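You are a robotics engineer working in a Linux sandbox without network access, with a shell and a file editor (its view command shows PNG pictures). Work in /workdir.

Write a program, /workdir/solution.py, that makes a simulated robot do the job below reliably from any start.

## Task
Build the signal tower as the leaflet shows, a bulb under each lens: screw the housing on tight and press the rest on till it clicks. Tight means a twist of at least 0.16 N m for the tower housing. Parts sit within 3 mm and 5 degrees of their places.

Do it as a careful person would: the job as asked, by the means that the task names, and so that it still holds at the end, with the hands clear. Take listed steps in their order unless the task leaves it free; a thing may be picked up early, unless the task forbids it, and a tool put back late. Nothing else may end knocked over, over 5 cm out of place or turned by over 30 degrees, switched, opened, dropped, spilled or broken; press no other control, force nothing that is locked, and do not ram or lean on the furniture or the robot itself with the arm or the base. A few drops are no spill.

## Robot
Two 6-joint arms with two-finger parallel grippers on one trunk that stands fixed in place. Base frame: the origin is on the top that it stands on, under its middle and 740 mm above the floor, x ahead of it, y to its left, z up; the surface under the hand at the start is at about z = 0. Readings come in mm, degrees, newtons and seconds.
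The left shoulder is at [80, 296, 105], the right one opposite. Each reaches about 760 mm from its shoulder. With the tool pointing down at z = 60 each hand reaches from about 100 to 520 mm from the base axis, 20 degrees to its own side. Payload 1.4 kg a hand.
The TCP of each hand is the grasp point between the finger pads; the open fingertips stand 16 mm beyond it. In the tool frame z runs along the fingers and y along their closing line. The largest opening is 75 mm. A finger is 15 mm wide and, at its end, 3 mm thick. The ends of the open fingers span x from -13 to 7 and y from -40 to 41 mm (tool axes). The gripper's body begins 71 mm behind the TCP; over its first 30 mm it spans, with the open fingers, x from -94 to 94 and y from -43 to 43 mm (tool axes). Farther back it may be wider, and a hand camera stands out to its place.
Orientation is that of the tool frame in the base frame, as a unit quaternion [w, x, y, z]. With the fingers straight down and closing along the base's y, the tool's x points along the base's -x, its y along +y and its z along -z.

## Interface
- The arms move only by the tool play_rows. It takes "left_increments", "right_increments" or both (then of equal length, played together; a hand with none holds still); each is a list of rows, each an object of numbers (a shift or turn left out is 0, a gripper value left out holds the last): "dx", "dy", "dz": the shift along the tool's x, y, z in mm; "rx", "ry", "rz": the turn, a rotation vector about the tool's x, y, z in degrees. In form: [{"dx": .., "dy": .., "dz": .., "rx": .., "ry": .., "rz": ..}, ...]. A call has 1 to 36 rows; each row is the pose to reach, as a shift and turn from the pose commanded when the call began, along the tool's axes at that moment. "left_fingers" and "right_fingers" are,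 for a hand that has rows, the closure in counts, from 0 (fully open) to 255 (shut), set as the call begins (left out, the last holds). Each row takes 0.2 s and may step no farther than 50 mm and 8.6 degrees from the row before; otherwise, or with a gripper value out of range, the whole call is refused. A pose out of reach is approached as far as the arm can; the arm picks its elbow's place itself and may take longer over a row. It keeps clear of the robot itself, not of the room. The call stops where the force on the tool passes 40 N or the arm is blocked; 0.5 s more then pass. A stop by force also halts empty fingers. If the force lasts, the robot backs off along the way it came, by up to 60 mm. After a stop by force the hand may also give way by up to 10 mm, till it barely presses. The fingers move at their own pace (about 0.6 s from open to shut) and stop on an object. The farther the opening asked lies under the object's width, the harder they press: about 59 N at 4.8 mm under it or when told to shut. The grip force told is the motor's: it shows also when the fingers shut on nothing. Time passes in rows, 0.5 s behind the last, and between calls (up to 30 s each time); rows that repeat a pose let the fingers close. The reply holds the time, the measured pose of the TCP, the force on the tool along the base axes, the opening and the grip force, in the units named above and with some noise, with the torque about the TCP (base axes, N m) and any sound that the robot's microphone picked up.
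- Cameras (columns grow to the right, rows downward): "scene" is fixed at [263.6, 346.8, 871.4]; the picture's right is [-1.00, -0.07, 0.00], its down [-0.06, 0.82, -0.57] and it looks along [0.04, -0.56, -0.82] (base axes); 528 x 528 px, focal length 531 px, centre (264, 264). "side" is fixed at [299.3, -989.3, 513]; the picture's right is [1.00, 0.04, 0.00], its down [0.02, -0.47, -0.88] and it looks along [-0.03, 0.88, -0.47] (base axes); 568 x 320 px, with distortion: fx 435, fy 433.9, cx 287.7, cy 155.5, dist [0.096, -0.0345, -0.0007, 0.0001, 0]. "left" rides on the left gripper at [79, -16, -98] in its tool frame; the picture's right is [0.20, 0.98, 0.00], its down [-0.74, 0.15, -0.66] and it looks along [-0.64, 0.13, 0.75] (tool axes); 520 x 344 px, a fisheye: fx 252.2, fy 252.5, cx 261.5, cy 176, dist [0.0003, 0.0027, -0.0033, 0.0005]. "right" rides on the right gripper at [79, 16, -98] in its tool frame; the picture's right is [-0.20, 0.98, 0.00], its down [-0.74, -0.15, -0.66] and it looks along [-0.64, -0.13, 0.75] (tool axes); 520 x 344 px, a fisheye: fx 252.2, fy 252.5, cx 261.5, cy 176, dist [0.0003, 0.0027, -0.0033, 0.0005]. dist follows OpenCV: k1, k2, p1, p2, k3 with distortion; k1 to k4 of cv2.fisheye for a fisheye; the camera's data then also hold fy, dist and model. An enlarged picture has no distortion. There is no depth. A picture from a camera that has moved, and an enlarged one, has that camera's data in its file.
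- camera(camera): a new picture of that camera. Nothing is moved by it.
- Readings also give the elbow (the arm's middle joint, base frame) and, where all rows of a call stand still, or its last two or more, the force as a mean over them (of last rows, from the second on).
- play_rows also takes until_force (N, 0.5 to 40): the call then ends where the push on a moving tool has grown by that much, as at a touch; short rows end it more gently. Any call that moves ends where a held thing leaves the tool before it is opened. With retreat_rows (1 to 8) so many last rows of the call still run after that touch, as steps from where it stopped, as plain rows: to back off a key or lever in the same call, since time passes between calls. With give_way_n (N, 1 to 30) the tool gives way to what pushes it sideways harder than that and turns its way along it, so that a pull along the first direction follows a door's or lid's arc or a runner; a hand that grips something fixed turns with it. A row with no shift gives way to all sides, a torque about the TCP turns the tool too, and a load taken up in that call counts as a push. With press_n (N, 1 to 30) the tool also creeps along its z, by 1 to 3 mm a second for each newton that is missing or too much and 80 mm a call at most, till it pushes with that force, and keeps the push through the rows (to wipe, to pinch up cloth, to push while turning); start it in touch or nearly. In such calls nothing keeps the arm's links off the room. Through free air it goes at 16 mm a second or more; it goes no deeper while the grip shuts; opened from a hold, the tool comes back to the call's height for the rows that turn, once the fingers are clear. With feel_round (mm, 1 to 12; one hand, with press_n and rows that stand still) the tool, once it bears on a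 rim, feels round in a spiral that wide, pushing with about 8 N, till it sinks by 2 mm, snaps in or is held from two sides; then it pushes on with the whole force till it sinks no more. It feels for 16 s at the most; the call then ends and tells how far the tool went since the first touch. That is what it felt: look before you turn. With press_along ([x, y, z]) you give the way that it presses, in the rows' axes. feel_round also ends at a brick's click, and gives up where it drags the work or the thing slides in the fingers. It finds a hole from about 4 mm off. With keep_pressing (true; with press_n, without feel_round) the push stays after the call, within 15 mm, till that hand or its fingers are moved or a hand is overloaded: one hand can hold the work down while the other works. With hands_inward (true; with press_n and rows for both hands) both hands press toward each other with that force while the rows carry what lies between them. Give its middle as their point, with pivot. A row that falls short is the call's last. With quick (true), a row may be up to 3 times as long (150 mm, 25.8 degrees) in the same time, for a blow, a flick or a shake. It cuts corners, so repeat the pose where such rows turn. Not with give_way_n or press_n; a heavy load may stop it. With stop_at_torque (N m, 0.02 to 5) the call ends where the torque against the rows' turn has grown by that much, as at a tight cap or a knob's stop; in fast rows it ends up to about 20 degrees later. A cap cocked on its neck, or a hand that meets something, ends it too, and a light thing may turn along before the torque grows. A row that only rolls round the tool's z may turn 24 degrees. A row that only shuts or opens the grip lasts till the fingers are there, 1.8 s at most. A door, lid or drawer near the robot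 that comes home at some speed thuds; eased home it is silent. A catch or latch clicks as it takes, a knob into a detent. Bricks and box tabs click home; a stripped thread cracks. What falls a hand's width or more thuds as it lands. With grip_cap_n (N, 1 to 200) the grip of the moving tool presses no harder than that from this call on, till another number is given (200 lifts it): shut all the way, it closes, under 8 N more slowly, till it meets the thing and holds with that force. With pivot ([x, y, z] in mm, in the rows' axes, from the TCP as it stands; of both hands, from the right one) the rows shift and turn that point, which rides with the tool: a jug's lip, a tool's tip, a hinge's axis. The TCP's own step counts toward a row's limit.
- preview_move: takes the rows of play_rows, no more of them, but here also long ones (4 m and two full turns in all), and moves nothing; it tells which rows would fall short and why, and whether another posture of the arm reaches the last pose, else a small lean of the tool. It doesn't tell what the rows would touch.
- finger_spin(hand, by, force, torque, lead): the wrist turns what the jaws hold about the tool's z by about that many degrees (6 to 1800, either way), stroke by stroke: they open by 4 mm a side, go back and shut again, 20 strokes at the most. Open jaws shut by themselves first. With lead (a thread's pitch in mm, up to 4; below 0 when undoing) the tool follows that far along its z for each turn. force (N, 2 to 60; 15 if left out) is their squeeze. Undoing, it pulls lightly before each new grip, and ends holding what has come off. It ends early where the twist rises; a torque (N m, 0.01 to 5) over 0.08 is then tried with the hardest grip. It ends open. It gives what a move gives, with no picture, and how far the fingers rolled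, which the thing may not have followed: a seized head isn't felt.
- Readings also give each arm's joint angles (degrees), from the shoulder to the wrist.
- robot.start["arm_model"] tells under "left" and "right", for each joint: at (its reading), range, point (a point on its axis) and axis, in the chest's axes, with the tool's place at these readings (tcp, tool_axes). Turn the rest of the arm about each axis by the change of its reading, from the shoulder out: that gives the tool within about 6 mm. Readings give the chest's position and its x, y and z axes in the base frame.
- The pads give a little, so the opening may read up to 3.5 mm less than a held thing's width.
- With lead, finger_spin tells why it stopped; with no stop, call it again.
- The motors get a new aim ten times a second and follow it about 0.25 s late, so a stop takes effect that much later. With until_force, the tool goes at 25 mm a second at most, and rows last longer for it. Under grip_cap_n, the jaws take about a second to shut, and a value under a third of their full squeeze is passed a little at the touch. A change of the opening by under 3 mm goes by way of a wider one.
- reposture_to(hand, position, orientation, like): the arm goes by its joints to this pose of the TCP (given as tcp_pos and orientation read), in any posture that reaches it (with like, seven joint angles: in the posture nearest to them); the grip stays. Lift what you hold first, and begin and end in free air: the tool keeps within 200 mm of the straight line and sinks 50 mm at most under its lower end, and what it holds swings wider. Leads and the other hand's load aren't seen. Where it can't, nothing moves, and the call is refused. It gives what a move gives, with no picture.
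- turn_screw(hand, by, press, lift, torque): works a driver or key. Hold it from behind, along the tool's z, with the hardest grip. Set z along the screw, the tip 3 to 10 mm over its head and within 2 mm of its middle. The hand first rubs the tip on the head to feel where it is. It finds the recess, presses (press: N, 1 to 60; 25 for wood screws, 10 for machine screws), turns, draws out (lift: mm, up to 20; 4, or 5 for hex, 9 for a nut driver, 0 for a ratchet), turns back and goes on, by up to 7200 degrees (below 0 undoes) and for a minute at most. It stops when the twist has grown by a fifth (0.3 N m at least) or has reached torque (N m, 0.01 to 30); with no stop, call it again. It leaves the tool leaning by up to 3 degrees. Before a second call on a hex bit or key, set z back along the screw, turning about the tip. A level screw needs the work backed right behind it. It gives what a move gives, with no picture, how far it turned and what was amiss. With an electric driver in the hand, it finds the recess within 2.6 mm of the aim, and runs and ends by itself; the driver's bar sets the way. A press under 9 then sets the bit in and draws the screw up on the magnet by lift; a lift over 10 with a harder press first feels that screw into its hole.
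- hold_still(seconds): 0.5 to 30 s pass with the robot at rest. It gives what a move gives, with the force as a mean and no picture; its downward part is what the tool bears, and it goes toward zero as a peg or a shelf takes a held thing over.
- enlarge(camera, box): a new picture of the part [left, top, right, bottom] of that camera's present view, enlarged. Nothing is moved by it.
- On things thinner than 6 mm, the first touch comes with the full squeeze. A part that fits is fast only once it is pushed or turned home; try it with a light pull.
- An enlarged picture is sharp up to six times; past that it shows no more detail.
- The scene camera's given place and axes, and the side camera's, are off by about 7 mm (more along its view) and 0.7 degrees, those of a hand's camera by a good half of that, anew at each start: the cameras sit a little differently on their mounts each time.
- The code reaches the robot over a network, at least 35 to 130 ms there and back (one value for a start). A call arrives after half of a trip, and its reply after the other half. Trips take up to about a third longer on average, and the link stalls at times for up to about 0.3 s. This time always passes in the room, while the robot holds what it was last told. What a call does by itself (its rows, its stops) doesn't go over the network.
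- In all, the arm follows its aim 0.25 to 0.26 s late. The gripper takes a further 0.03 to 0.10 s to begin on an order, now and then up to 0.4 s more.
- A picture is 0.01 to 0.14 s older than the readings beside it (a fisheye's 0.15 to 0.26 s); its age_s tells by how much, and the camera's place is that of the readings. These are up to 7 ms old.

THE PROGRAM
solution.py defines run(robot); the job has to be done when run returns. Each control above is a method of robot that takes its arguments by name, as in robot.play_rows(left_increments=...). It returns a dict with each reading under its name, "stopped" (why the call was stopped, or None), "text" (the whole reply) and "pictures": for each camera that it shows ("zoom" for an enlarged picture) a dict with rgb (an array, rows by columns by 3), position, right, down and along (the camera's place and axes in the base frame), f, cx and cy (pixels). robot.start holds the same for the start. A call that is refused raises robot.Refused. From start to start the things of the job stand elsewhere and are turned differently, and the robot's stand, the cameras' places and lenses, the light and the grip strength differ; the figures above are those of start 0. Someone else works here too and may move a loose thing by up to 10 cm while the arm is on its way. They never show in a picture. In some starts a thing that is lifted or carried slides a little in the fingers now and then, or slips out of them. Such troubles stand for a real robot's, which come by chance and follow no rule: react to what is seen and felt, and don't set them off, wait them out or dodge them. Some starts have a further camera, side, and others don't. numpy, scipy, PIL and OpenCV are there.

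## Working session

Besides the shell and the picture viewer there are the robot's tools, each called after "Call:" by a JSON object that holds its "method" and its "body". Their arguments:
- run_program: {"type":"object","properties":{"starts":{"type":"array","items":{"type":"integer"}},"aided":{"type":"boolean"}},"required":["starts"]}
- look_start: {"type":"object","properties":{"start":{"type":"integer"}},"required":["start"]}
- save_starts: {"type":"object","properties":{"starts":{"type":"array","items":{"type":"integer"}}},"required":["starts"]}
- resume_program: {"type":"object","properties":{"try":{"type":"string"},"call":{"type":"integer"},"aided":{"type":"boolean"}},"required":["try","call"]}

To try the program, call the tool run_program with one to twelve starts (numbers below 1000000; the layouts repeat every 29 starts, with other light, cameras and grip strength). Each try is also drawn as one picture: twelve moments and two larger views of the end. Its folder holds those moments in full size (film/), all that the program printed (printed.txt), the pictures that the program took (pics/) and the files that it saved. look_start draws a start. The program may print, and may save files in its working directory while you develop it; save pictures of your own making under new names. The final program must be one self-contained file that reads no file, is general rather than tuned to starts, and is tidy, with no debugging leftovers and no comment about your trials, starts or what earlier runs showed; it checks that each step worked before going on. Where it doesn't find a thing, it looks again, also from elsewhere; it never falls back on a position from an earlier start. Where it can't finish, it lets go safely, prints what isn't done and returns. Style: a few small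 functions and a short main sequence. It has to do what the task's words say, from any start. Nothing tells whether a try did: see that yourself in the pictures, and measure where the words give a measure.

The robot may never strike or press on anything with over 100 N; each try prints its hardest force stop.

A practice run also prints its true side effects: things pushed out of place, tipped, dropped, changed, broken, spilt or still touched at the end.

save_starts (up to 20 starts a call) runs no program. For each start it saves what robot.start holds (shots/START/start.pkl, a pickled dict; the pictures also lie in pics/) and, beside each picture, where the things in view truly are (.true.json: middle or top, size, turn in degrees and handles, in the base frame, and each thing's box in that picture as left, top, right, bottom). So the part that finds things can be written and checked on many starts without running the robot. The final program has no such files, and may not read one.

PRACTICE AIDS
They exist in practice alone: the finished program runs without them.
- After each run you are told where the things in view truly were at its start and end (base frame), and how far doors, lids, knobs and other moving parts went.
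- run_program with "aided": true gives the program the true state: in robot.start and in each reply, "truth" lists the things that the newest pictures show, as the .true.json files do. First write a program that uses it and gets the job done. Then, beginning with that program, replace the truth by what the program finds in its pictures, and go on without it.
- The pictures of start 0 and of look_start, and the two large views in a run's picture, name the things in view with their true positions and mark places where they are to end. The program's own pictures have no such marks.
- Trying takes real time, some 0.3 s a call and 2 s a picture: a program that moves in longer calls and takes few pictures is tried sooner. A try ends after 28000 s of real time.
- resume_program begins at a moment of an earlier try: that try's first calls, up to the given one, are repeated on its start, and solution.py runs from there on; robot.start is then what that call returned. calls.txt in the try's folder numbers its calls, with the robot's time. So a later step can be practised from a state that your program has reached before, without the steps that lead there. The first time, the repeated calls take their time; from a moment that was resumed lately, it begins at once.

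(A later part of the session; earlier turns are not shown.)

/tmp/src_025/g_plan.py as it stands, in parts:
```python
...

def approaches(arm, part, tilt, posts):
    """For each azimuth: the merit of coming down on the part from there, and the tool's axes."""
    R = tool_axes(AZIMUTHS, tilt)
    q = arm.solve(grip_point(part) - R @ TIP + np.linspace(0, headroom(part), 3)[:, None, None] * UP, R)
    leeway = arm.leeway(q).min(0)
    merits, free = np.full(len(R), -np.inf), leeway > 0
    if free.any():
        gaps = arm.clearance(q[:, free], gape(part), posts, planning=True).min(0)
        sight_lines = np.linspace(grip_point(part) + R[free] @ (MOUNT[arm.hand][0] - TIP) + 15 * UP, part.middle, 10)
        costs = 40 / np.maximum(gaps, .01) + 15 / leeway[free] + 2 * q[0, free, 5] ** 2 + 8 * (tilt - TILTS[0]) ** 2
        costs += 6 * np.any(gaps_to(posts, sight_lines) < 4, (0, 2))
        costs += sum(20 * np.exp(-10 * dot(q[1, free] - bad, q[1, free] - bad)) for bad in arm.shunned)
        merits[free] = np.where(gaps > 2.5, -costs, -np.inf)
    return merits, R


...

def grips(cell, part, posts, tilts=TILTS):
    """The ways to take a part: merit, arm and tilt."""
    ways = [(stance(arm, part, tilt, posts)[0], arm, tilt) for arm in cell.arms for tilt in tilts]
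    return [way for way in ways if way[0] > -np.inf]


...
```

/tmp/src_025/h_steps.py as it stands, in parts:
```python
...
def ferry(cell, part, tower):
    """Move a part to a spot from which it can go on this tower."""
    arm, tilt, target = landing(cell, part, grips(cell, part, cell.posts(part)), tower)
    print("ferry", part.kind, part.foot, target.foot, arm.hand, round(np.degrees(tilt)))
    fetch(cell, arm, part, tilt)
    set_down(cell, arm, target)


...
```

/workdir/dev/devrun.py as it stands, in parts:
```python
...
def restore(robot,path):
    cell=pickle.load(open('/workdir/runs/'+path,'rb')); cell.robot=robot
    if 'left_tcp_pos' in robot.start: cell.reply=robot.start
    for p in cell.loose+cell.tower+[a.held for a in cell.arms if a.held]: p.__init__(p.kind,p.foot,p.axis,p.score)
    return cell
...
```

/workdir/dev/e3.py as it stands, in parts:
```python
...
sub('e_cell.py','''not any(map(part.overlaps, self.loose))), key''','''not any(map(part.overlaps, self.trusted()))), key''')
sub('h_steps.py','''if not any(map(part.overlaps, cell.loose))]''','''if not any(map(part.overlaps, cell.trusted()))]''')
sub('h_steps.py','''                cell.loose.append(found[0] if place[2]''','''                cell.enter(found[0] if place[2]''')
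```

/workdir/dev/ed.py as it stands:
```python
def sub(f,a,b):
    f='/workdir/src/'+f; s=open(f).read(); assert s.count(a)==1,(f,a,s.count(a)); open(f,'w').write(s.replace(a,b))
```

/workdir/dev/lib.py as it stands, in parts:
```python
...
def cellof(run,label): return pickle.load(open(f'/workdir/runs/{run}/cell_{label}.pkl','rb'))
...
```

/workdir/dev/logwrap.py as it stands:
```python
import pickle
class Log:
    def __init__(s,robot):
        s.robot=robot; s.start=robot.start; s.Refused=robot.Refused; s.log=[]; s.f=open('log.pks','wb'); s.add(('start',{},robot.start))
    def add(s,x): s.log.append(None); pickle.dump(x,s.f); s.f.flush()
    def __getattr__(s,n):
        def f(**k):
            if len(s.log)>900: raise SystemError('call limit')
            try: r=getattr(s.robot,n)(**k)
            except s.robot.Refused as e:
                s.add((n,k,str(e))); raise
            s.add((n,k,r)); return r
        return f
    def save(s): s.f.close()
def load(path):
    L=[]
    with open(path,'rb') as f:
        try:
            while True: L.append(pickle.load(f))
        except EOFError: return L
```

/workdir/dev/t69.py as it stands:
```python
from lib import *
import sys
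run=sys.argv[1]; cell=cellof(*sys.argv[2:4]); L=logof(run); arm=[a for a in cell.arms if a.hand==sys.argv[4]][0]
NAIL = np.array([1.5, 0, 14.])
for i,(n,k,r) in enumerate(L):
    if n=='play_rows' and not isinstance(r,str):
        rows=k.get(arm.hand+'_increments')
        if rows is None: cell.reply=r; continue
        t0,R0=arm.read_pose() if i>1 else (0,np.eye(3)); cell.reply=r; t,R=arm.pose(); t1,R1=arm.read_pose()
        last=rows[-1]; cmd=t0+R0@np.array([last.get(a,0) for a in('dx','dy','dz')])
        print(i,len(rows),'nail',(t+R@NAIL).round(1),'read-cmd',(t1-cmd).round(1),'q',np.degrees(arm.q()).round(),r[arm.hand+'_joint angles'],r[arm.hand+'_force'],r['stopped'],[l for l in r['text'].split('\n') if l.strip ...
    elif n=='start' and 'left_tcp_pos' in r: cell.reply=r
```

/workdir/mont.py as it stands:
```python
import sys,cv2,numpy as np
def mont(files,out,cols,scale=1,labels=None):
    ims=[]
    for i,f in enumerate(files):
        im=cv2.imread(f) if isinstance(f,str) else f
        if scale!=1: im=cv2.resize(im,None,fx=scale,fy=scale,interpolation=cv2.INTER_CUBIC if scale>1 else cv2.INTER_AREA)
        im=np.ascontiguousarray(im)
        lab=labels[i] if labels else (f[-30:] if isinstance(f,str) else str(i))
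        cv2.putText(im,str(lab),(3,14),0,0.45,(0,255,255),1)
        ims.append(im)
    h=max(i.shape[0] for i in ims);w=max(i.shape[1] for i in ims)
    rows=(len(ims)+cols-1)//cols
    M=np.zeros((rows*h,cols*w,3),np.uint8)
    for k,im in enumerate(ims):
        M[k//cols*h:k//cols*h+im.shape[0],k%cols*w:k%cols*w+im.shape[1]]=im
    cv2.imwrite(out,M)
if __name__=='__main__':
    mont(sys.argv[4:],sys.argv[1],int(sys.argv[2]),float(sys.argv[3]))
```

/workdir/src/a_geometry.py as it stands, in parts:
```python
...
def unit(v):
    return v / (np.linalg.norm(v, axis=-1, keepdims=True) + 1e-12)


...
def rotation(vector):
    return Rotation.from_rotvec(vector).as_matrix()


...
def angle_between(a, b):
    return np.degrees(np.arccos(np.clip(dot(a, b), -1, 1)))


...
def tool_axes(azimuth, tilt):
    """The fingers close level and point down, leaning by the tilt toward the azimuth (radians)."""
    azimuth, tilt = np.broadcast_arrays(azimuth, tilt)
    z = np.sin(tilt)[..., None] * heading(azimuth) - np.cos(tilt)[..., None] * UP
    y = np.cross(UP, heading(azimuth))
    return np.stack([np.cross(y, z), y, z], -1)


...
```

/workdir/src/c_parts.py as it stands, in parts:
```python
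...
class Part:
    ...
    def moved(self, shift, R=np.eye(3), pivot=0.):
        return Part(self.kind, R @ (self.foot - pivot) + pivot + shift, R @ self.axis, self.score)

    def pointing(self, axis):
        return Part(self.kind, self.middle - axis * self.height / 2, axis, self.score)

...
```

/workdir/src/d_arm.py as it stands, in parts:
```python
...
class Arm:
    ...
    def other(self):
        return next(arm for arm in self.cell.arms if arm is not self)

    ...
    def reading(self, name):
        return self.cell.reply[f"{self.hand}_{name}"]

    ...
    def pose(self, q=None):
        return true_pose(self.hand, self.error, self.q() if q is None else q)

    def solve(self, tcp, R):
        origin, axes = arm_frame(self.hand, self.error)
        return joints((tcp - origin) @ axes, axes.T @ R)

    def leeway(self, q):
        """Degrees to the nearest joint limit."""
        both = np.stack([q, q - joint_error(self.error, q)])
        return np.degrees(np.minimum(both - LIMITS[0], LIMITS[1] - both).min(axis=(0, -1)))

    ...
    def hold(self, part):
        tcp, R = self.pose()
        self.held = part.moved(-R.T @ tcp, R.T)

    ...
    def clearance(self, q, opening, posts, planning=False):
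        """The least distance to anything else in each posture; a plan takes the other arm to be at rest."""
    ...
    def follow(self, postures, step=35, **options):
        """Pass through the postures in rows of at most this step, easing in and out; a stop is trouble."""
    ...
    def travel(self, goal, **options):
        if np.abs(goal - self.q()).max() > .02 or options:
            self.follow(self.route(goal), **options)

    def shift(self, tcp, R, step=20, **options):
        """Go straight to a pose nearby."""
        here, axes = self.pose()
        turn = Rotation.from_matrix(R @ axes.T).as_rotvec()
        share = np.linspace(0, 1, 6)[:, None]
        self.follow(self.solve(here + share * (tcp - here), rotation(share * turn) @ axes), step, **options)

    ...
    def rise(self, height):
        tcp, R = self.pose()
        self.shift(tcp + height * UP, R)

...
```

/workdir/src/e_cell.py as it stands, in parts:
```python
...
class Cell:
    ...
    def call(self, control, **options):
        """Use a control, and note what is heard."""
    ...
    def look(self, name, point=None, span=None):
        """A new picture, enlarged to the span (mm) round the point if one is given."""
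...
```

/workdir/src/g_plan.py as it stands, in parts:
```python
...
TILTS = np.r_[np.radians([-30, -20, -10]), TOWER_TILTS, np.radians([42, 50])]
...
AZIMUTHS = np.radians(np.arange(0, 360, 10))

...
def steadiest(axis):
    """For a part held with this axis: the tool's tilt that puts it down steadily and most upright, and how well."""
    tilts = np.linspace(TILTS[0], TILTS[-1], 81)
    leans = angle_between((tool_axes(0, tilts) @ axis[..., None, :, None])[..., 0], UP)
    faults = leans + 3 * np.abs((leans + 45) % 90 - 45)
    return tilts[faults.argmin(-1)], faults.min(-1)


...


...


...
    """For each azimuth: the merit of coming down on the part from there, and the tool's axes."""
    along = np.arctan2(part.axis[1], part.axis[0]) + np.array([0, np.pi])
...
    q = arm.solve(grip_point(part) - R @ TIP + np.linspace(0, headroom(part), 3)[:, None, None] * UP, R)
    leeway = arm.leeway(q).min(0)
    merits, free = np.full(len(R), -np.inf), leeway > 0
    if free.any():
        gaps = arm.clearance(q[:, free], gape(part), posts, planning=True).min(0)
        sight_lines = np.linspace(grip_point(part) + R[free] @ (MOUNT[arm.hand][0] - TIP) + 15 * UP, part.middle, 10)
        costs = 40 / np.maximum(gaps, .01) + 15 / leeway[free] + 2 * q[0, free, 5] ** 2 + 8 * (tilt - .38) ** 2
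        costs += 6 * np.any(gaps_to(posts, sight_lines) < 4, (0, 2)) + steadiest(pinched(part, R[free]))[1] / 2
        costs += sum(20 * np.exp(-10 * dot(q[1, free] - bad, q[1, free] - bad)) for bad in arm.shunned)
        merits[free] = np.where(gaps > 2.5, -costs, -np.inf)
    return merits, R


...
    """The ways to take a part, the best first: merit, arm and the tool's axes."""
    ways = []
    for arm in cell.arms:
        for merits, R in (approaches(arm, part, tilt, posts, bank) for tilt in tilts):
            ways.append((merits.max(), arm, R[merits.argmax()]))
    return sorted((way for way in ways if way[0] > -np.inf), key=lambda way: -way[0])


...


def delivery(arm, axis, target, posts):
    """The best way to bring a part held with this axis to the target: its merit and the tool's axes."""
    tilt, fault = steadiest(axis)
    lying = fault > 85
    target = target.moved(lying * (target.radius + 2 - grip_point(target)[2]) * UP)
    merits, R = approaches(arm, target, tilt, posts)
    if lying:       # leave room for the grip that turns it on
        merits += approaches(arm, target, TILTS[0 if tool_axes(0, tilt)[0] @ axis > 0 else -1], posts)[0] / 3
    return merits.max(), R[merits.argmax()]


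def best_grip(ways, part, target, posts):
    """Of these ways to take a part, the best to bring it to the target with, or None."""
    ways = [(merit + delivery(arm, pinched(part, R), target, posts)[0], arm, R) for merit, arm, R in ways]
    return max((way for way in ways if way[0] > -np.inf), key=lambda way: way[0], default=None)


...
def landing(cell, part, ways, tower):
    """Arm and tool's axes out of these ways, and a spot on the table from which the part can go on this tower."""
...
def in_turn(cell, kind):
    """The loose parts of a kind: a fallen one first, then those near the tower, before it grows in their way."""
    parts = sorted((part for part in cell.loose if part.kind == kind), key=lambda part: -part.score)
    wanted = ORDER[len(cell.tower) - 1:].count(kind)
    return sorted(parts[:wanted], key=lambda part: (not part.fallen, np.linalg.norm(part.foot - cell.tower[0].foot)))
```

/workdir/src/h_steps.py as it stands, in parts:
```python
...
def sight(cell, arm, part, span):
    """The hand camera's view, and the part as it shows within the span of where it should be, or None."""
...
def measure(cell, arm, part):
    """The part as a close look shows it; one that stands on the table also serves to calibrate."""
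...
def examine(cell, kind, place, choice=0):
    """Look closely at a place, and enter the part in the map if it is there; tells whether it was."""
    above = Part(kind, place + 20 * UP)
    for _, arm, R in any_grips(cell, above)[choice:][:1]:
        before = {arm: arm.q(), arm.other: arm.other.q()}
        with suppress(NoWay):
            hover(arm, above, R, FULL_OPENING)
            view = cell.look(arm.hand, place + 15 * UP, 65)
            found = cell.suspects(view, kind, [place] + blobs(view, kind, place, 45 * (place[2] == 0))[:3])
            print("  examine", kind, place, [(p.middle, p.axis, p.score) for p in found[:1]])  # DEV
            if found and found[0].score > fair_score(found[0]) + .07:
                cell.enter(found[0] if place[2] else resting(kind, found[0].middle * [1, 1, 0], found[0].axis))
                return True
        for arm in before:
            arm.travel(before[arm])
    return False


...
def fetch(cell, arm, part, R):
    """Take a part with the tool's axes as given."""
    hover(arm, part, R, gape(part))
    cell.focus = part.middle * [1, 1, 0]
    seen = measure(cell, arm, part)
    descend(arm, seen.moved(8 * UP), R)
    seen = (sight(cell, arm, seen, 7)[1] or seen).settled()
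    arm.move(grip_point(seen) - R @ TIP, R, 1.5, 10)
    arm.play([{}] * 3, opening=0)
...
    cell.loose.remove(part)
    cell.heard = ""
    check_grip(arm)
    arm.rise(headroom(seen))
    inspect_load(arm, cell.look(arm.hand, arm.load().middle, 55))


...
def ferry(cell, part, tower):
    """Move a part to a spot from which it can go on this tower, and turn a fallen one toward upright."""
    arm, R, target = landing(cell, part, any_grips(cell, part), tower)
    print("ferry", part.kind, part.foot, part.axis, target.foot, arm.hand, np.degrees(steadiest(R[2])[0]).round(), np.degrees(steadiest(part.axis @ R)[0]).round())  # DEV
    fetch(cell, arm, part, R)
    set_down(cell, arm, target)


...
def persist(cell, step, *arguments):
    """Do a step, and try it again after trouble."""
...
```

```bash
cd /workdir/dev; cat > e4.py <<'E'
from ed import sub
sub('g_plan.py','''def approaches(arm, part, tilt, posts):
    """For each azimuth: the merit of coming down on the part from there, and the tool's axes."""
    along = np.arctan2(part.axis[1], part.axis[0]) + np.array([0, np.pi])
    R = tool_axes(AZIMUTHS if abs(part.axis[2]) > .7 else along, tilt)
''','''def banked(arm, R, angle):
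    """The tool's axes rolled so that the hand's camera swings up, away from the table."""
    return R @ rotation(np.radians(angle) * np.sign(MOUNT[arm.hand][0][1]) * UP)


def pinched(part, R):
    """The part's axis in the tool's frame once the fingers have shut on it."""
    return unit(part.axis @ R * [1, 0, 1])


def approaches(arm, part, tilt, posts, bank=0):
    """For each azimuth: the merit of coming down on the part from there, and the tool's axes."""
    along = np.arctan2(part.axis[1], part.axis[0]) + np.array([0, np.pi])
    R = banked(arm, tool_axes(AZIMUTHS if abs(part.axis[2]) > .7 else along, tilt), bank)
''')
sub('g_plan.py','''steadiest(part.axis @ R[free])[1] / 2''','''steadiest(pinched(part, R[free]))[1] / 2''')
sub('g_plan.py','''def grips(cell, part, posts, tilts=TILTS):''','''def grips(cell, part, posts, tilts=TILTS, bank=0):''')
sub('g_plan.py','''(approaches(arm, part, tilt, posts) for tilt in tilts)''','''(approaches(arm, part, tilt, posts, bank) for tilt in tilts)''')
sub('g_plan.py','''delivery(arm, part.axis @ R, target, posts)[0], arm, R)''','''delivery(arm, pinched(part, R), target, posts)[0], arm, R)''')
sub('g_plan.py','''def delivery(arm, axis, target, posts):''','''def any_grips(cell, part):
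    """The ways to take a part at all; a banked hand may lean more, and so gets farther out."""
    posts = cell.posts(part)
    return grips(cell, part, posts) or grips(cell, part, posts, FAR_TILTS, 20) or grips(cell, part, posts, FAR_TILTS, 35)


def delivery(arm, axis, target, posts):''')
sub('g_plan.py','''AZIMUTHS = ''','''FAR_TILTS = np.radians([50, 52, 54, 56, 58, 60])
AZIMUTHS = ''')
sub('h_steps.py','''landing(cell, part, grips(cell, part, cell.posts(part)), tower)''','''landing(cell, part, any_grips(cell, part), tower)''')
sub('h_steps.py','''arm.hold(seen.pointing(unit(seen.axis - R[:, 1] * (seen.axis @ R[:, 1]))))''','''arm.hold(seen.pointing(R @ pinched(seen, R)))''')
sub('h_steps.py','''grips(cell, above, cell.posts())[choice:][:1]''','''any_grips(cell, above)[choice:][:1]''')
E
python3 e4.py; cat > t71.py <<'E'
from lib import *
cell=cellof('030_start67','05')
for p in in_turn(cell,'bulb'):
    W=any_grips(cell,p); print(p.foot,[(round(m,1),a.hand,round(angle_between(R[:,2],-UP)),round(90-angle_between(R[:,1],UP))) for m,a,R in W])
    a,R,t=landing(cell,p,W,cell.tower); print(t.foot)
E
python3 t71.py; cat > ../solution.py <<'E'
import sys; sys.path.insert(0,'/workdir/dev')
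import devrun as D
from devrun import *
def run(robot):
    robot=D.ROBOT[0]=Log(robot)
    cell=restore(robot,'030_start67/cell_05.pkl')
    out=sys.stdout; sys.stdout=open('out.txt','w',buffering=1)
    try:
        for kind in ORDER[5:-1]: D.persist(cell,D.add,kind)
    finally:
        sys.stdout=out; print(''.join(l for l in open('out.txt') if l.startswith(('trouble','ferry','check'))))
E
```

```text
[700.71  44.69   0.  ] [(np.float64(-8.7), 'left', 56, -28), (np.float64(-9.3), 'left', 54, -28), (np.float64(-14.5), 'left', 58, -29), (np.float64(-23.7), 'left', 60, -30)]
[540.   0.   0.]
[745.71 165.38   0.  ] [(np.float64(-19.2), 'left', 56, -28), (np.float64(-21.9), 'left', 58, -29), (np.float64(-24.3), 'left', 60, -30)]
[630. 210.   0.]
```

Call:
{"method": "resume_program", "body": {"try": "030_start67", "call": 135, "aided": true}}

```text
start 67: the program ran to its end; ended at 731 s after 160 calls; force stops 0; side effects: none; picture: runs/038_start67/film.png
truly, at the start (base frame, mm): tower housing middle [52.0, 111.0, 21.0], turned 124.0 degrees; led bulb middle [326.0, 230.0, 13.0], turned 120.0 degrees; lens middle [31.0, -112.0, 21.0], turned -130.0 degrees; led bulb middle [743.0, 165.0, 13.0], turned -167.0 degrees; lens middle [142.0, 18.0, 21.0], turned -130.0 degrees; led bulb middle [698.0, 44.0, 13.0], turned 56.0 degrees; lens middle [240.0, 267.0, 21.0], turned -50.0 degrees; led bulb middle [169.0, 97.0, 13.0], turned 174.0 degrees; lens middle [419.0, 163.0, 21.0], turned 26.0 degrees; buzzer middle [275.0, 141.0, 16.0], turned 102.0 degrees; tower cap middle [768.0, -19.0, 10.0], turned -69.0 degrees; leaflet middle [437.0, -184.0, 133.0], turned 178.0 degrees
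truly, at the end (base frame, mm): tower housing middle [350.0, 50.0, 29.0], turned 70.0 degrees; led bulb middle [350.0, 50.0, 56.0], turned 90.0 degrees; lens middle [350.0, 50.0, 63.0], turned 0.0 degrees; led bulb middle [350.0, 50.0, 158.0], turned 124.0 degrees; lens middle [350.0, 50.0, 97.0], turned -99.0 degrees; led bulb middle [350.0, 50.0, 124.0], turned 16.0 degrees; lens middle [350.0, 50.0, 131.0], turned -119.0 degrees; lens middle [350.0, 50.0, 166.0], turned 6.0 degrees; buzzer middle [350.0, 50.0, 195.0], turned 102.0 degrees; tower cap middle [768.0, -19.0, 10.0], turned -69.0 degrees; leaflet middle [438.0, -184.0, 133.0], turned 178.0 degrees
ferry bulb [700.71  44.69   0.  ] [0. 0. 1.] [540.   0.   0.] left -30.0 -30.0
checkpoint 06 call 34
checkpoint 07 call 50
ferry bulb [745.83 165.76   0.  ] [0. 0. 1.] [630. 210.   0.] left -30.0 -30.0
trouble: the bulb is not in the fingers
ferry bulb [747.58 163.34   0.  ] [0. 0. 1.] [630. 210.   0.] left -30.0 -30.0
trouble: the bulb is not in the fingers
ferry bulb [748.52 162.67   0.  ] [0. 0. 1.] [630. 210.   0.] left -30.0 -30.0
checkpoint 08 call 119
checkpoint 09 call 137
checkpoint 10 call 160
```

```bash
cd /workdir; sed -n 1,12p runs/038_start67/out.txt | cut -c1-160; echo ...; awk '/ferry bulb \[745/{f=1} f' runs/038_start67/out.txt | head -24 | cut -c1-160; cd dev; python3 t69.py 038_start67 030_start67 05 left | awk '$1>50 && $1<100' | cut -c1-150; ls ../runs/038_start67/ | grep fit_ | sed -n 1,60p | tr '\n' ' '
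```

```text
== bulb t 413 call 0
ferry bulb [700.71  44.69   0.  ] [0. 0. 1.] [540.   0.   0.] left -30.0 -30.0
  sight bulb [ 1.56  1.57 -2.41] 0.64 bulb
  sight bulb [-0.   -0.09 -0.18] 0.59 bulb
  held [11.37 -0.41 21.76] [-0.75  0.02 -0.66] 0.53 15.6
  held [12.92  0.16 20.09] [-0.75  0.01 -0.66] 0.55 15.6
take bulb [542.43  -1.64   0.  ] left 35.0 -3.6
  sight bulb [ 0.07 -2.19 -0.99] 0.62 bulb
  sight bulb [-0.52  1.94  0.57] 0.6 bulb
  held [ 7.6   0.47 27.61] [-0.58  0.   -0.82] 0.58 15.6
  held [ 7.74  0.44 27.61] [-0.58  0.   -0.82] 0.57 15.6
  tower [-0.71 -1.04 -1.02] [-0. -0.  1.] 0.81
...
ferry bulb [745.83 165.76   0.  ] [0. 0. 1.] [630. 210.   0.] left -30.0 -30.0
  sight bulb [ 1.86  1.7  -0.23] 0.65 bulb
  sight bulb [-0.1  -0.53  0.04] 0.58 bulb
trouble: the bulb is not in the fingers
== bulb t 616 call 61
  search left []
  search left []
  search left []
  search scene [(array([747., 164.,  13.]), np.float32(0.81))]
  examine bulb [746.9  164.05   0.  ] [(array([747.58, 163.34,  12.58]), array([0., 0., 1.]), np.float32(0.66307914))]
ferry bulb [747.58 163.34   0.  ] [0. 0. 1.] [630. 210.   0.] left -30.0 -30.0
  sight bulb [ 1.18  1.67 -0.55] 0.65 bulb
  sight bulb [ 1.57  0.32 -0.03] 0.62 None
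trouble: the bulb is not in the fingers
== bulb t 689 call 79
  search left []
  search left []
  search left []
  search scene [(array([746., 164.,  13.]), np.float32(0.79))]
  examine bulb [746.08 163.85   0.  ] [(array([748.52, 162.67,  12.78]), array([0., 0., 1.]), np.float32(0.6576051))]
ferry bulb [748.52 162.67   0.  ] [0. 0. 1.] [630. 210.   0.] left -30.0 -30.0
  sight bulb [-0.69 -0.53 -0.  ] 0.62 bulb
  sight bulb [-0.05  0.23 -0.24] 0.59 bulb
  held [12.65 -0.67 18.92] [-0.78  0.01 -0.62] 0.5 15.5
51 33 nail [745.2 162.5  44.7] read-cmd [-1.  -2.5  0.6] q [-11.  69.  19.  38.   9. -41.] [10.8, 67.7, 0.0, 32.6, 26.1, 97.7, 40.0] [-2.8, 0.6, 0.3] 
53 9 nail [748.2 165.9  46.9] read-cmd [ 0.5 -0.8  1. ] q [-11.  70.  16.  40.   9. -41.] [10.6, 69.2, 0.0, 29.3, 27.8, 98.0, 40.1] [0.1, 0.4, 0.0] No
54 13 nail [746.1 168.5  20.5] read-cmd [-1.7  1.8 -1.4] q [-11.  69.  25.  33.   9. -41.] [10.4, 67.3, 0.0, 39.0, 20.1, 98.0, 40.3] [0.2, -0.4, 0.1] 
55 9 nail [748.5 166.8  23.4] read-cmd [0.7 0.1 1.4] q [-11.  69.  23.  33.   9. -41.] [10.5, 68.2, 0.0, 37.0, 20.8, 98.0, 40.3] [-2.7, 0.2, -0.3] Non
57 11 nail [747.1 167.   12.5] read-cmd [-0.4  0.9 -1.4] q [-11.  69.  25.  32.   9. -41.] [10.4, 68.2, 0.0, 39.1, 19.1, 97.8, 40.3] [-2.0, 0.7, 1.5] 
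58 9 nail [748.4 166.4  14. ] read-cmd [0.9 0.4 0. ] q [-11.  70.  25.  32.   9. -41.] [10.5, 68.5, 0.0, 38.3, 19.3, 97.8, 40.3] [-2.2, 0.8, -0.5] Non
59 3 nail [748.5 165.2  14.5] read-cmd [ 0.1 -1.2  0.5] q [-11.  70.  25.  32.   9. -41.] [10.6, 68.5, 0.0, 38.2, 19.3, 97.9, 40.3] [-2.1, 1.1, -0.3] 
60 3 nail [748.2 165.3  13.9] read-cmd [-0.3  0.  -0.6] q [-11.  70.  25.  32.   9. -41.] [10.6, 68.4, 0.0, 38.7, 19.0, 98.1, 40.4] [1.6, 0.0, 0.7] No
61 13 nail [747.7 166.1  55.3] read-cmd [-0.5  0.9 -3.6] q [-11.  71.  12.  43.   9. -41.] [10.5, 70.0, 0.0, 25.8, 30.7, 98.0, 40.4] [2.3, -1.2, 0.0] 
62 19 nail [246.3 260.7 139.7] read-cmd [ 0.  -2.2 -0.3] q [-11.  -6.  91.  95.  -0.  -1.] [11.0, -7.2, 0.0, 104.7, 83.0, 89.0, -0.1] [1.1, -0.4, 0.6]
64 11 nail [226.2 396.5 141.1] read-cmd [ 1.4 -0.4  1.3] q [29. -5. 90. 96.  0. -0.] [-28.8, -6.3, 0.0, 103.8, 83.9, 89.5, -0.7] [0.0, -0.3, -0.5] Non
66 17 nail [174.4 146.6 138.4] read-cmd [-1.8 -0.   0.5] q [-51.  -6.  91.  96.  -0.   0.] [50.7, -6.9, 0.0, 104.5, 83.7, 88.7, -1.2] [-0.3, 1.8, -0.9
68 20 nail [180.1 453.5 140.1] read-cmd [1.2 0.8 1.3] q [50. -6. 90. 96.  0. -0.] [-50.2, -6.6, 0.0, 104.0, 83.6, 89.2, -0.8] [0.0, -0.3, 0.4] None []
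70 31 nail [744.3 163.   67.4] read-cmd [-3.1 -0.7  3.3] q [-10.  65.  24.  33.  -1. -20.] [9.6, 63.5, 0.0, 38.0, 20.5, 88.6, 18.9] [-2.6, 0.5, -0.6] 
72 13 nail [749.2 162.5  46.1] read-cmd [ 1.2 -0.2  1.7] q [ -7.  69.  22.  31. -11. -28.] [6.5, 67.9, 0.0, 35.4, 18.8, 78.2, 27.3] [0.0, -1.0, 0.5] N
74 13 nail [748.9 163.9  20.1] read-cmd [ 0.2 -0.3 -1.6] q [ -6.  70.  26.  27. -12. -28.] [6.2, 68.5, 0.0, 40.1, 13.8, 77.4, 27.4] [-1.1, -0.3, -0.5]
76 11 nail [750.5 164.6  13.6] read-cmd [-0.1 -0.1 -0.1] q [ -6.  71.  25.  26. -12. -28.] [6.1, 69.7, 0.0, 39.2, 13.5, 77.3, 27.4] [-2.1, 0.1, -1.0] 
77 3 nail [750.2 163.9  13.9] read-cmd [-0.2 -0.5  0.3] q [ -6.  71.  25.  26. -12. -28.] [6.0, 69.7, 0.0, 39.2, 13.4, 76.8, 27.4] [-2.5, 0.5, 0.6] No
78 3 nail [750.3 163.5  14. ] read-cmd [ 0.1 -0.4  0.1] q [ -6.  71.  25.  26. -12. -28.] [6.0, 69.6, 0.0, 39.3, 13.3, 76.8, 27.4] [-1.4, -0.1, 1.4] N
79 13 nail [751.  164.   53.4] read-cmd [ 0.7  0.6 -5.6] q [ -6.  72.  15.  36. -12. -28.] [6.0, 70.3, 0.0, 28.9, 23.3, 76.8, 27.4] [3.7, 0.2, -0.8] N
80 20 nail [247.9 261.7 141. ] read-cmd [ 1.7 -1.1  1. ] q [-11.  -6.  90.  95.  -0.  -0.] [10.6, -6.7, 0.0, 104.1, 83.3, 88.9, -0.8] [0.8, -0.2, 0.7]
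82 11 nail [223.7 397.2 141.7] read-cmd [-1.1  0.3  1.9] q [29. -6. 90. 96.  1. -0.] [-29.0, -6.9, 0.0, 104.0, 84.0, 89.7, -1.0] [-1.0, -0.4, -1.0] No
84 17 nail [175.7 148.4 140.5] read-cmd [-0.6  1.9  2.5] q [-51.  -6.  90.  96.  -0.   1.] [50.4, -7.2, 0.0, 104.2, 84.0, 88.9, -1.7] [0.0, 1.2, -0.8]
86 20 nail [176.7 451.  139.2] read-cmd [-2.2 -1.8  0.3] q [50. -7. 91. 95.  0. -0.] [-50.5, -7.8, 0.0, 105.1, 83.3, 89.2, -0.9] [0.5, -1.6, -0.5] Non
88 31 nail [746.5 161.8  65.7] read-cmd [ 0.1 -1.5  1.7] q [ -8.  70.  15.  38. -11. -14.] [7.4, 68.7, 0.0, 28.2, 25.6, 78.3, 12.9] [0.8, -1.0, 1.1] N
90 15 nail [749.8 161.7  45.2] read-cmd [ 0.8 -0.5  1. ] q [-11.  71.  14.  40.   9. -41.] [10.8, 70.2, 0.0, 28.0, 27.8, 97.9, 40.2] [0.8, -0.1, -0.8]
92 13 nail [746.9 161.9  21.1] read-cmd [-1.1  0.3 -0.8] q [-11.  70.  22.  35.   9. -42.] [10.9, 68.8, 0.0, 35.7, 22.2, 98.2, 40.8] [-0.7, -0.1, 0.6]
94 11 nail [747.8 162.3  13. ] read-cmd [-0.   0.6 -0.8] q [-11.  70.  24.  32.   9. -42.] [10.9, 68.9, 0.0, 37.6, 19.9, 98.2, 40.7] [-1.8, 0.6, 0.9] 
95 3 nail [748.2 162.9  13.1] read-cmd [0.4 0.5 0. ] q [-11.  70.  24.  32.   9. -42.] [10.9, 69.1, 0.0, 37.3, 20.0, 98.6, 40.9] [0.8, -0.4, -0.5] Non
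96 12 nail [747.3 162.9  38.9] read-cmd [-0.8 -0.  -4.1] q [-11.  70.  17.  39.   9. -42.] [10.9, 69.1, 0.0, 31.3, 26.3, 98.6, 40.9] [-0.8, 0.3, -0.4]
98 14 nail [632.  209.5  40.9] read-cmd [-1.  -0.8  5. ] q [-9. 39. 69. 23. -1.  0.] [8.4, 37.7, 0.0, 83.4, 10.7, 87.9, -1.3] [-0.4, -0.5, 1.3] None [
fit_002_001.jpg fit_005_002.jpg fit_009_003.jpg fit_009_004.jpg fit_009_005.jpg fit_009_006.jpg fit_009_007.jpg fit_011_008.jpg fit_017_009.jpg fit_020_010.jpg fit_026_011.jpg fit_028_012.jpg fit_028_013.jpg fit_031_014.jpg fit_031_015.jpg fit_036_016.jpg fit_038_017.jpg fit_042_018.jpg fit_044_019.jpg fit_044_020.jpg fit_047_021.jpg fit_047_022.jpg fit_052_023.jpg fit_056_024.jpg fit_065_025.jpg fit_065_026.jpg fit_065_027.jpg fit_065_028.jpg fit_067_029.jpg fit_067_030.jpg fit_071_031.jpg fit_071_032.jpg fit_071_033.jpg fit_071_034.jpg fit_071_035.jpg fit_071_036.jpg fit_073_037.jpg fit_075_038.jpg fit_083_039.jpg fit_083_040.jpg fit_083_041.jpg fit_083_042.jpg fit_085_043.jpg fit_085_044.jpg fit_089_045.jpg fit_089_046.jpg fit_089_047.jpg fit_089_048.jpg fit_089_049.jpg fit_089_050.jpg fit_091_051.jpg fit_093_052.jpg fit_097_053.jpg fit_099_054.jpg fit_105_055.jpg fit_108_056.jpg fit_112_057.jpg fit_114_058.jpg fit_114_059.jpg fit_116_060.jpg 
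```

```bash
cd /workdir; head -2 runs/038_start67/calls.txt; tail -2 runs/038_start67/calls.txt; cd dev; cat > push.py <<'E'
NAIL = np.array([1.5, 0, 15.])
def nudges(cell, part, height):
    ways=[]
    posts=cell.posts(part)
    for arm in cell.arms:
        out = unit((part.foot - SHOULDER[arm.hand]) * [1, 1, 0])
        for side in (1,-1):
            across = side*np.cross(UP,out)
            for pitch in (12,15,18,21,24,28,34):
              for turn in (-24,-16,-8,0,8,16,24):
                for roll in (90,-90):
                    R = banked(arm, tool_axes(np.arctan2(out[1], out[0]) + np.radians(turn), np.radians(90 - pitch)), roll)
                    for beyond in range(20,-12,-2):
                        first = part.foot + height*UP + beyond*out - (part.radius+14)*across
                        path = first + np.array([25*UP-5*out, 0*UP, 12*across, 12*across+STROKE*(across-SLANT*out)/2, 12*across+STROKE*(across-SLANT*out)])
                        q = arm.solve(path - R @ NAIL, R)
                        if arm.leeway(q).min() > 0:
                            gap=arm.clearance(q, 0, posts, planning=True).min()
                            if gap>MINGAP: ways.append((-beyond-min(gap,6)/3-.2*turn*side, beyond,round(gap,1), side,pitch, turn, roll, arm, R, path-part.foot))
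                            break
    return sorted(ways, key=lambda o:o[0])
STROKE=22; SLANT=1.; MINGAP=-3
def nudge(cell, part, height):
    *info,arm,R,path=nudges(cell,part,height)[0]; print('nudge',np.round(info,1),arm.hand)
    arm.other.travel(arm.other.rest)
    arm.travel(arm.solve(part.foot+path[0]-R@NAIL,R),opening=0)
    seen=measure(cell,arm,part); print('seen',seen.foot,seen.axis)
    def tell(n):
        tcp,A=arm.pose(); print(n,'nail',tcp+A@NAIL,'q',np.degrees(arm.q()).round(),'F',arm.reading('force'),[ (t['centre'],t.get('tilt')) for t in cell.call('camera',camera='scene')['truth'] if np.linalg.norm(np.array(t['centre'])-part.middle)<140 and t['name']in('lens','tower cap')])
    arm.shift(seen.foot+path[1]-R@NAIL,R,5); tell('beside'); cell.look(arm.hand,part.middle,70)
    arm.follow(np.vstack([arm.q(),arm.solve(seen.foot+path[2:]-R@NAIL,R)]),4); tell('pushed'); cell.look(arm.hand,part.middle,70)
    arm.rise(30)
    seen=sight(cell,arm,part.moved(path[-1]*[1,1,0]+path[-1]*0-path[2]*[1,1,0]),22)[1]
    part.foot=seen.foot*[1,1,0]; print('now',part.foot,np.linalg.norm((part.foot-SHOULDER[arm.hand])[:2]))
E
cat > t72.py <<'E'
from lib import *
exec(open('push.py').read())
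LIMITS[0,2]=np.radians(5)
for run,lab,kind,h in (('038_start67','10','cap',12),('030_start63','02','blue',22)):
    cell=cellof(run,lab); p=in_turn(cell,kind)[0]; print(p.foot,cell.errors['left'][12:15])
    for w in nudges(cell,p,h)[:5]: print(np.round(w[:7],1),w[7].hand)
E
python3 t72.py
```

```text
1 2.7 s play_rows
2 5.2 s play_rows
294 728.7 s play_rows
295 730.7 s play_rows
[771.39 -17.49   0.  ] [0.15 0.84 0.16]
[  7.  -10.   -0.6  -1.   21.  -16.  -90. ] left
[  8.6 -10.   -0.6  -1.   21.   -8.  -90. ] left
[  8.7 -10.   -0.8   1.   21.    8.   90. ] left
[ 13.4 -10.   -0.6   1.   21.  -16.  -90. ] left
[782.37  26.62   0.  ] [-1.52  2.81  1.2 ]
[ -1.   -2.   -0.7   1.   15.   16.  -90. ] right
[  0.6  -2.   -0.7   1.   15.    8.  -90. ] right
[  1.   -4.   -0.7  -1.   15.  -16.   90. ] right
[  1.4  -6.    4.3   1.   18.   16.  -90. ] right
[ 2.6 -4.  -0.7 -1.  15.  -8.  90. ] right
```

```bash
cd /workdir && wc -l src/*.py && cat dev/build.py && python3 dev/build.py && wc -l solution.py && cat dev/push.py
```

```text
  156 src/a_geometry.py
  129 src/b_vision.py
  270 src/c_parts.py
  186 src/d_arm.py
  225 src/e_cell.py
   81 src/f_task.py
  151 src/g_plan.py
  346 src/h_steps.py
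 1544 total
import glob,re,sys
s=''.join(open(f).read() for f in sorted(glob.glob('/workdir/src/*.py')))
s='\n'.join(l for l in s.split('\n') if not l.endswith('# DEV'))
s=re.sub(r'\n+(# -{20})',r'\n\n\n\1',s); s=re.sub(r'\n{4,}','\n\n\n',s)
open(sys.argv[1] if len(sys.argv)>1 else '/workdir/solution.py','w').write(s)
print(len(s.split('\n')),'lines; longest',max(map(len,s.split('\n'))))
1537 lines; longest 128
1536 solution.py
NAIL = np.array([1.5, 0, 15.])
def nudges(cell, part, height):
    ways=[]
    posts=cell.posts(part)
    for arm in cell.arms:
        out = unit((part.foot - SHOULDER[arm.hand]) * [1, 1, 0])
        for side in (1,-1):
            across = side*np.cross(UP,out)
            for pitch in (12,15,18,21,24,28,34):
              for turn in (-24,-16,-8,0,8,16,24):
                for roll in (90,-90):
                    R = banked(arm, tool_axes(np.arctan2(out[1], out[0]) + np.radians(turn), np.radians(90 - pitch)), roll)
                    for beyond in range(20,-12,-2):
                        first = part.foot + height*UP + beyond*out - (part.radius+14)*across
                        path = first + np.array([25*UP-5*out, 0*UP, 12*across, 12*across+STROKE*(across-SLANT*out)/2, 12*across+STROKE*(across-SLANT*out)])
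                        q = arm.solve(path - R @ NAIL, R)
                        if arm.leeway(q).min() > 0:
                            gap=arm.clearance(q, 0, posts, planning=True).min()
                            if gap>MINGAP: ways.append((-beyond-min(gap,6)/3-.2*turn*side, beyond,round(gap,1), side,pitch, turn, roll, arm, R, path-part.foot))
                            break
    return sorted(ways, key=lambda o:o[0])
STROKE=22; SLANT=1.; MINGAP=-3
def nudge(cell, part, height):
    *info,arm,R,path=nudges(cell,part,height)[0]; print('nudge',np.round(info,1),arm.hand)
    arm.other.travel(arm.other.rest)
    arm.travel(arm.solve(part.foot+path[0]-R@NAIL,R),opening=0)
    seen=measure(cell,arm,part); print('seen',seen.foot,seen.axis)
    def tell(n):
        tcp,A=arm.pose(); print(n,'nail',tcp+A@NAIL,'q',np.degrees(arm.q()).round(),'F',arm.reading('force'),[ (t['centre'],t.get('tilt')) for t in cell.call('camera',camera='scene')['truth'] if np.linalg.norm(np.array(t['centre'])-part.middle)<140 and t['name']in('lens','tower cap')])
    arm.shift(seen.foot+path[1]-R@NAIL,R,5); tell('beside'); cell.look(arm.hand,part.middle,70)
    arm.follow(np.vstack([arm.q(),arm.solve(seen.foot+path[2:]-R@NAIL,R)]),4); tell('pushed'); cell.look(arm.hand,part.middle,70)
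    arm.rise(30)
    seen=sight(cell,arm,part.moved(path[-1]*[1,1,0]+path[-1]*0-path[2]*[1,1,0]),22)[1]
    part.foot=seen.foot*[1,1,0]; print('now',part.foot,np.linalg.norm((part.foot-SHOULDER[arm.hand])[:2]))
```

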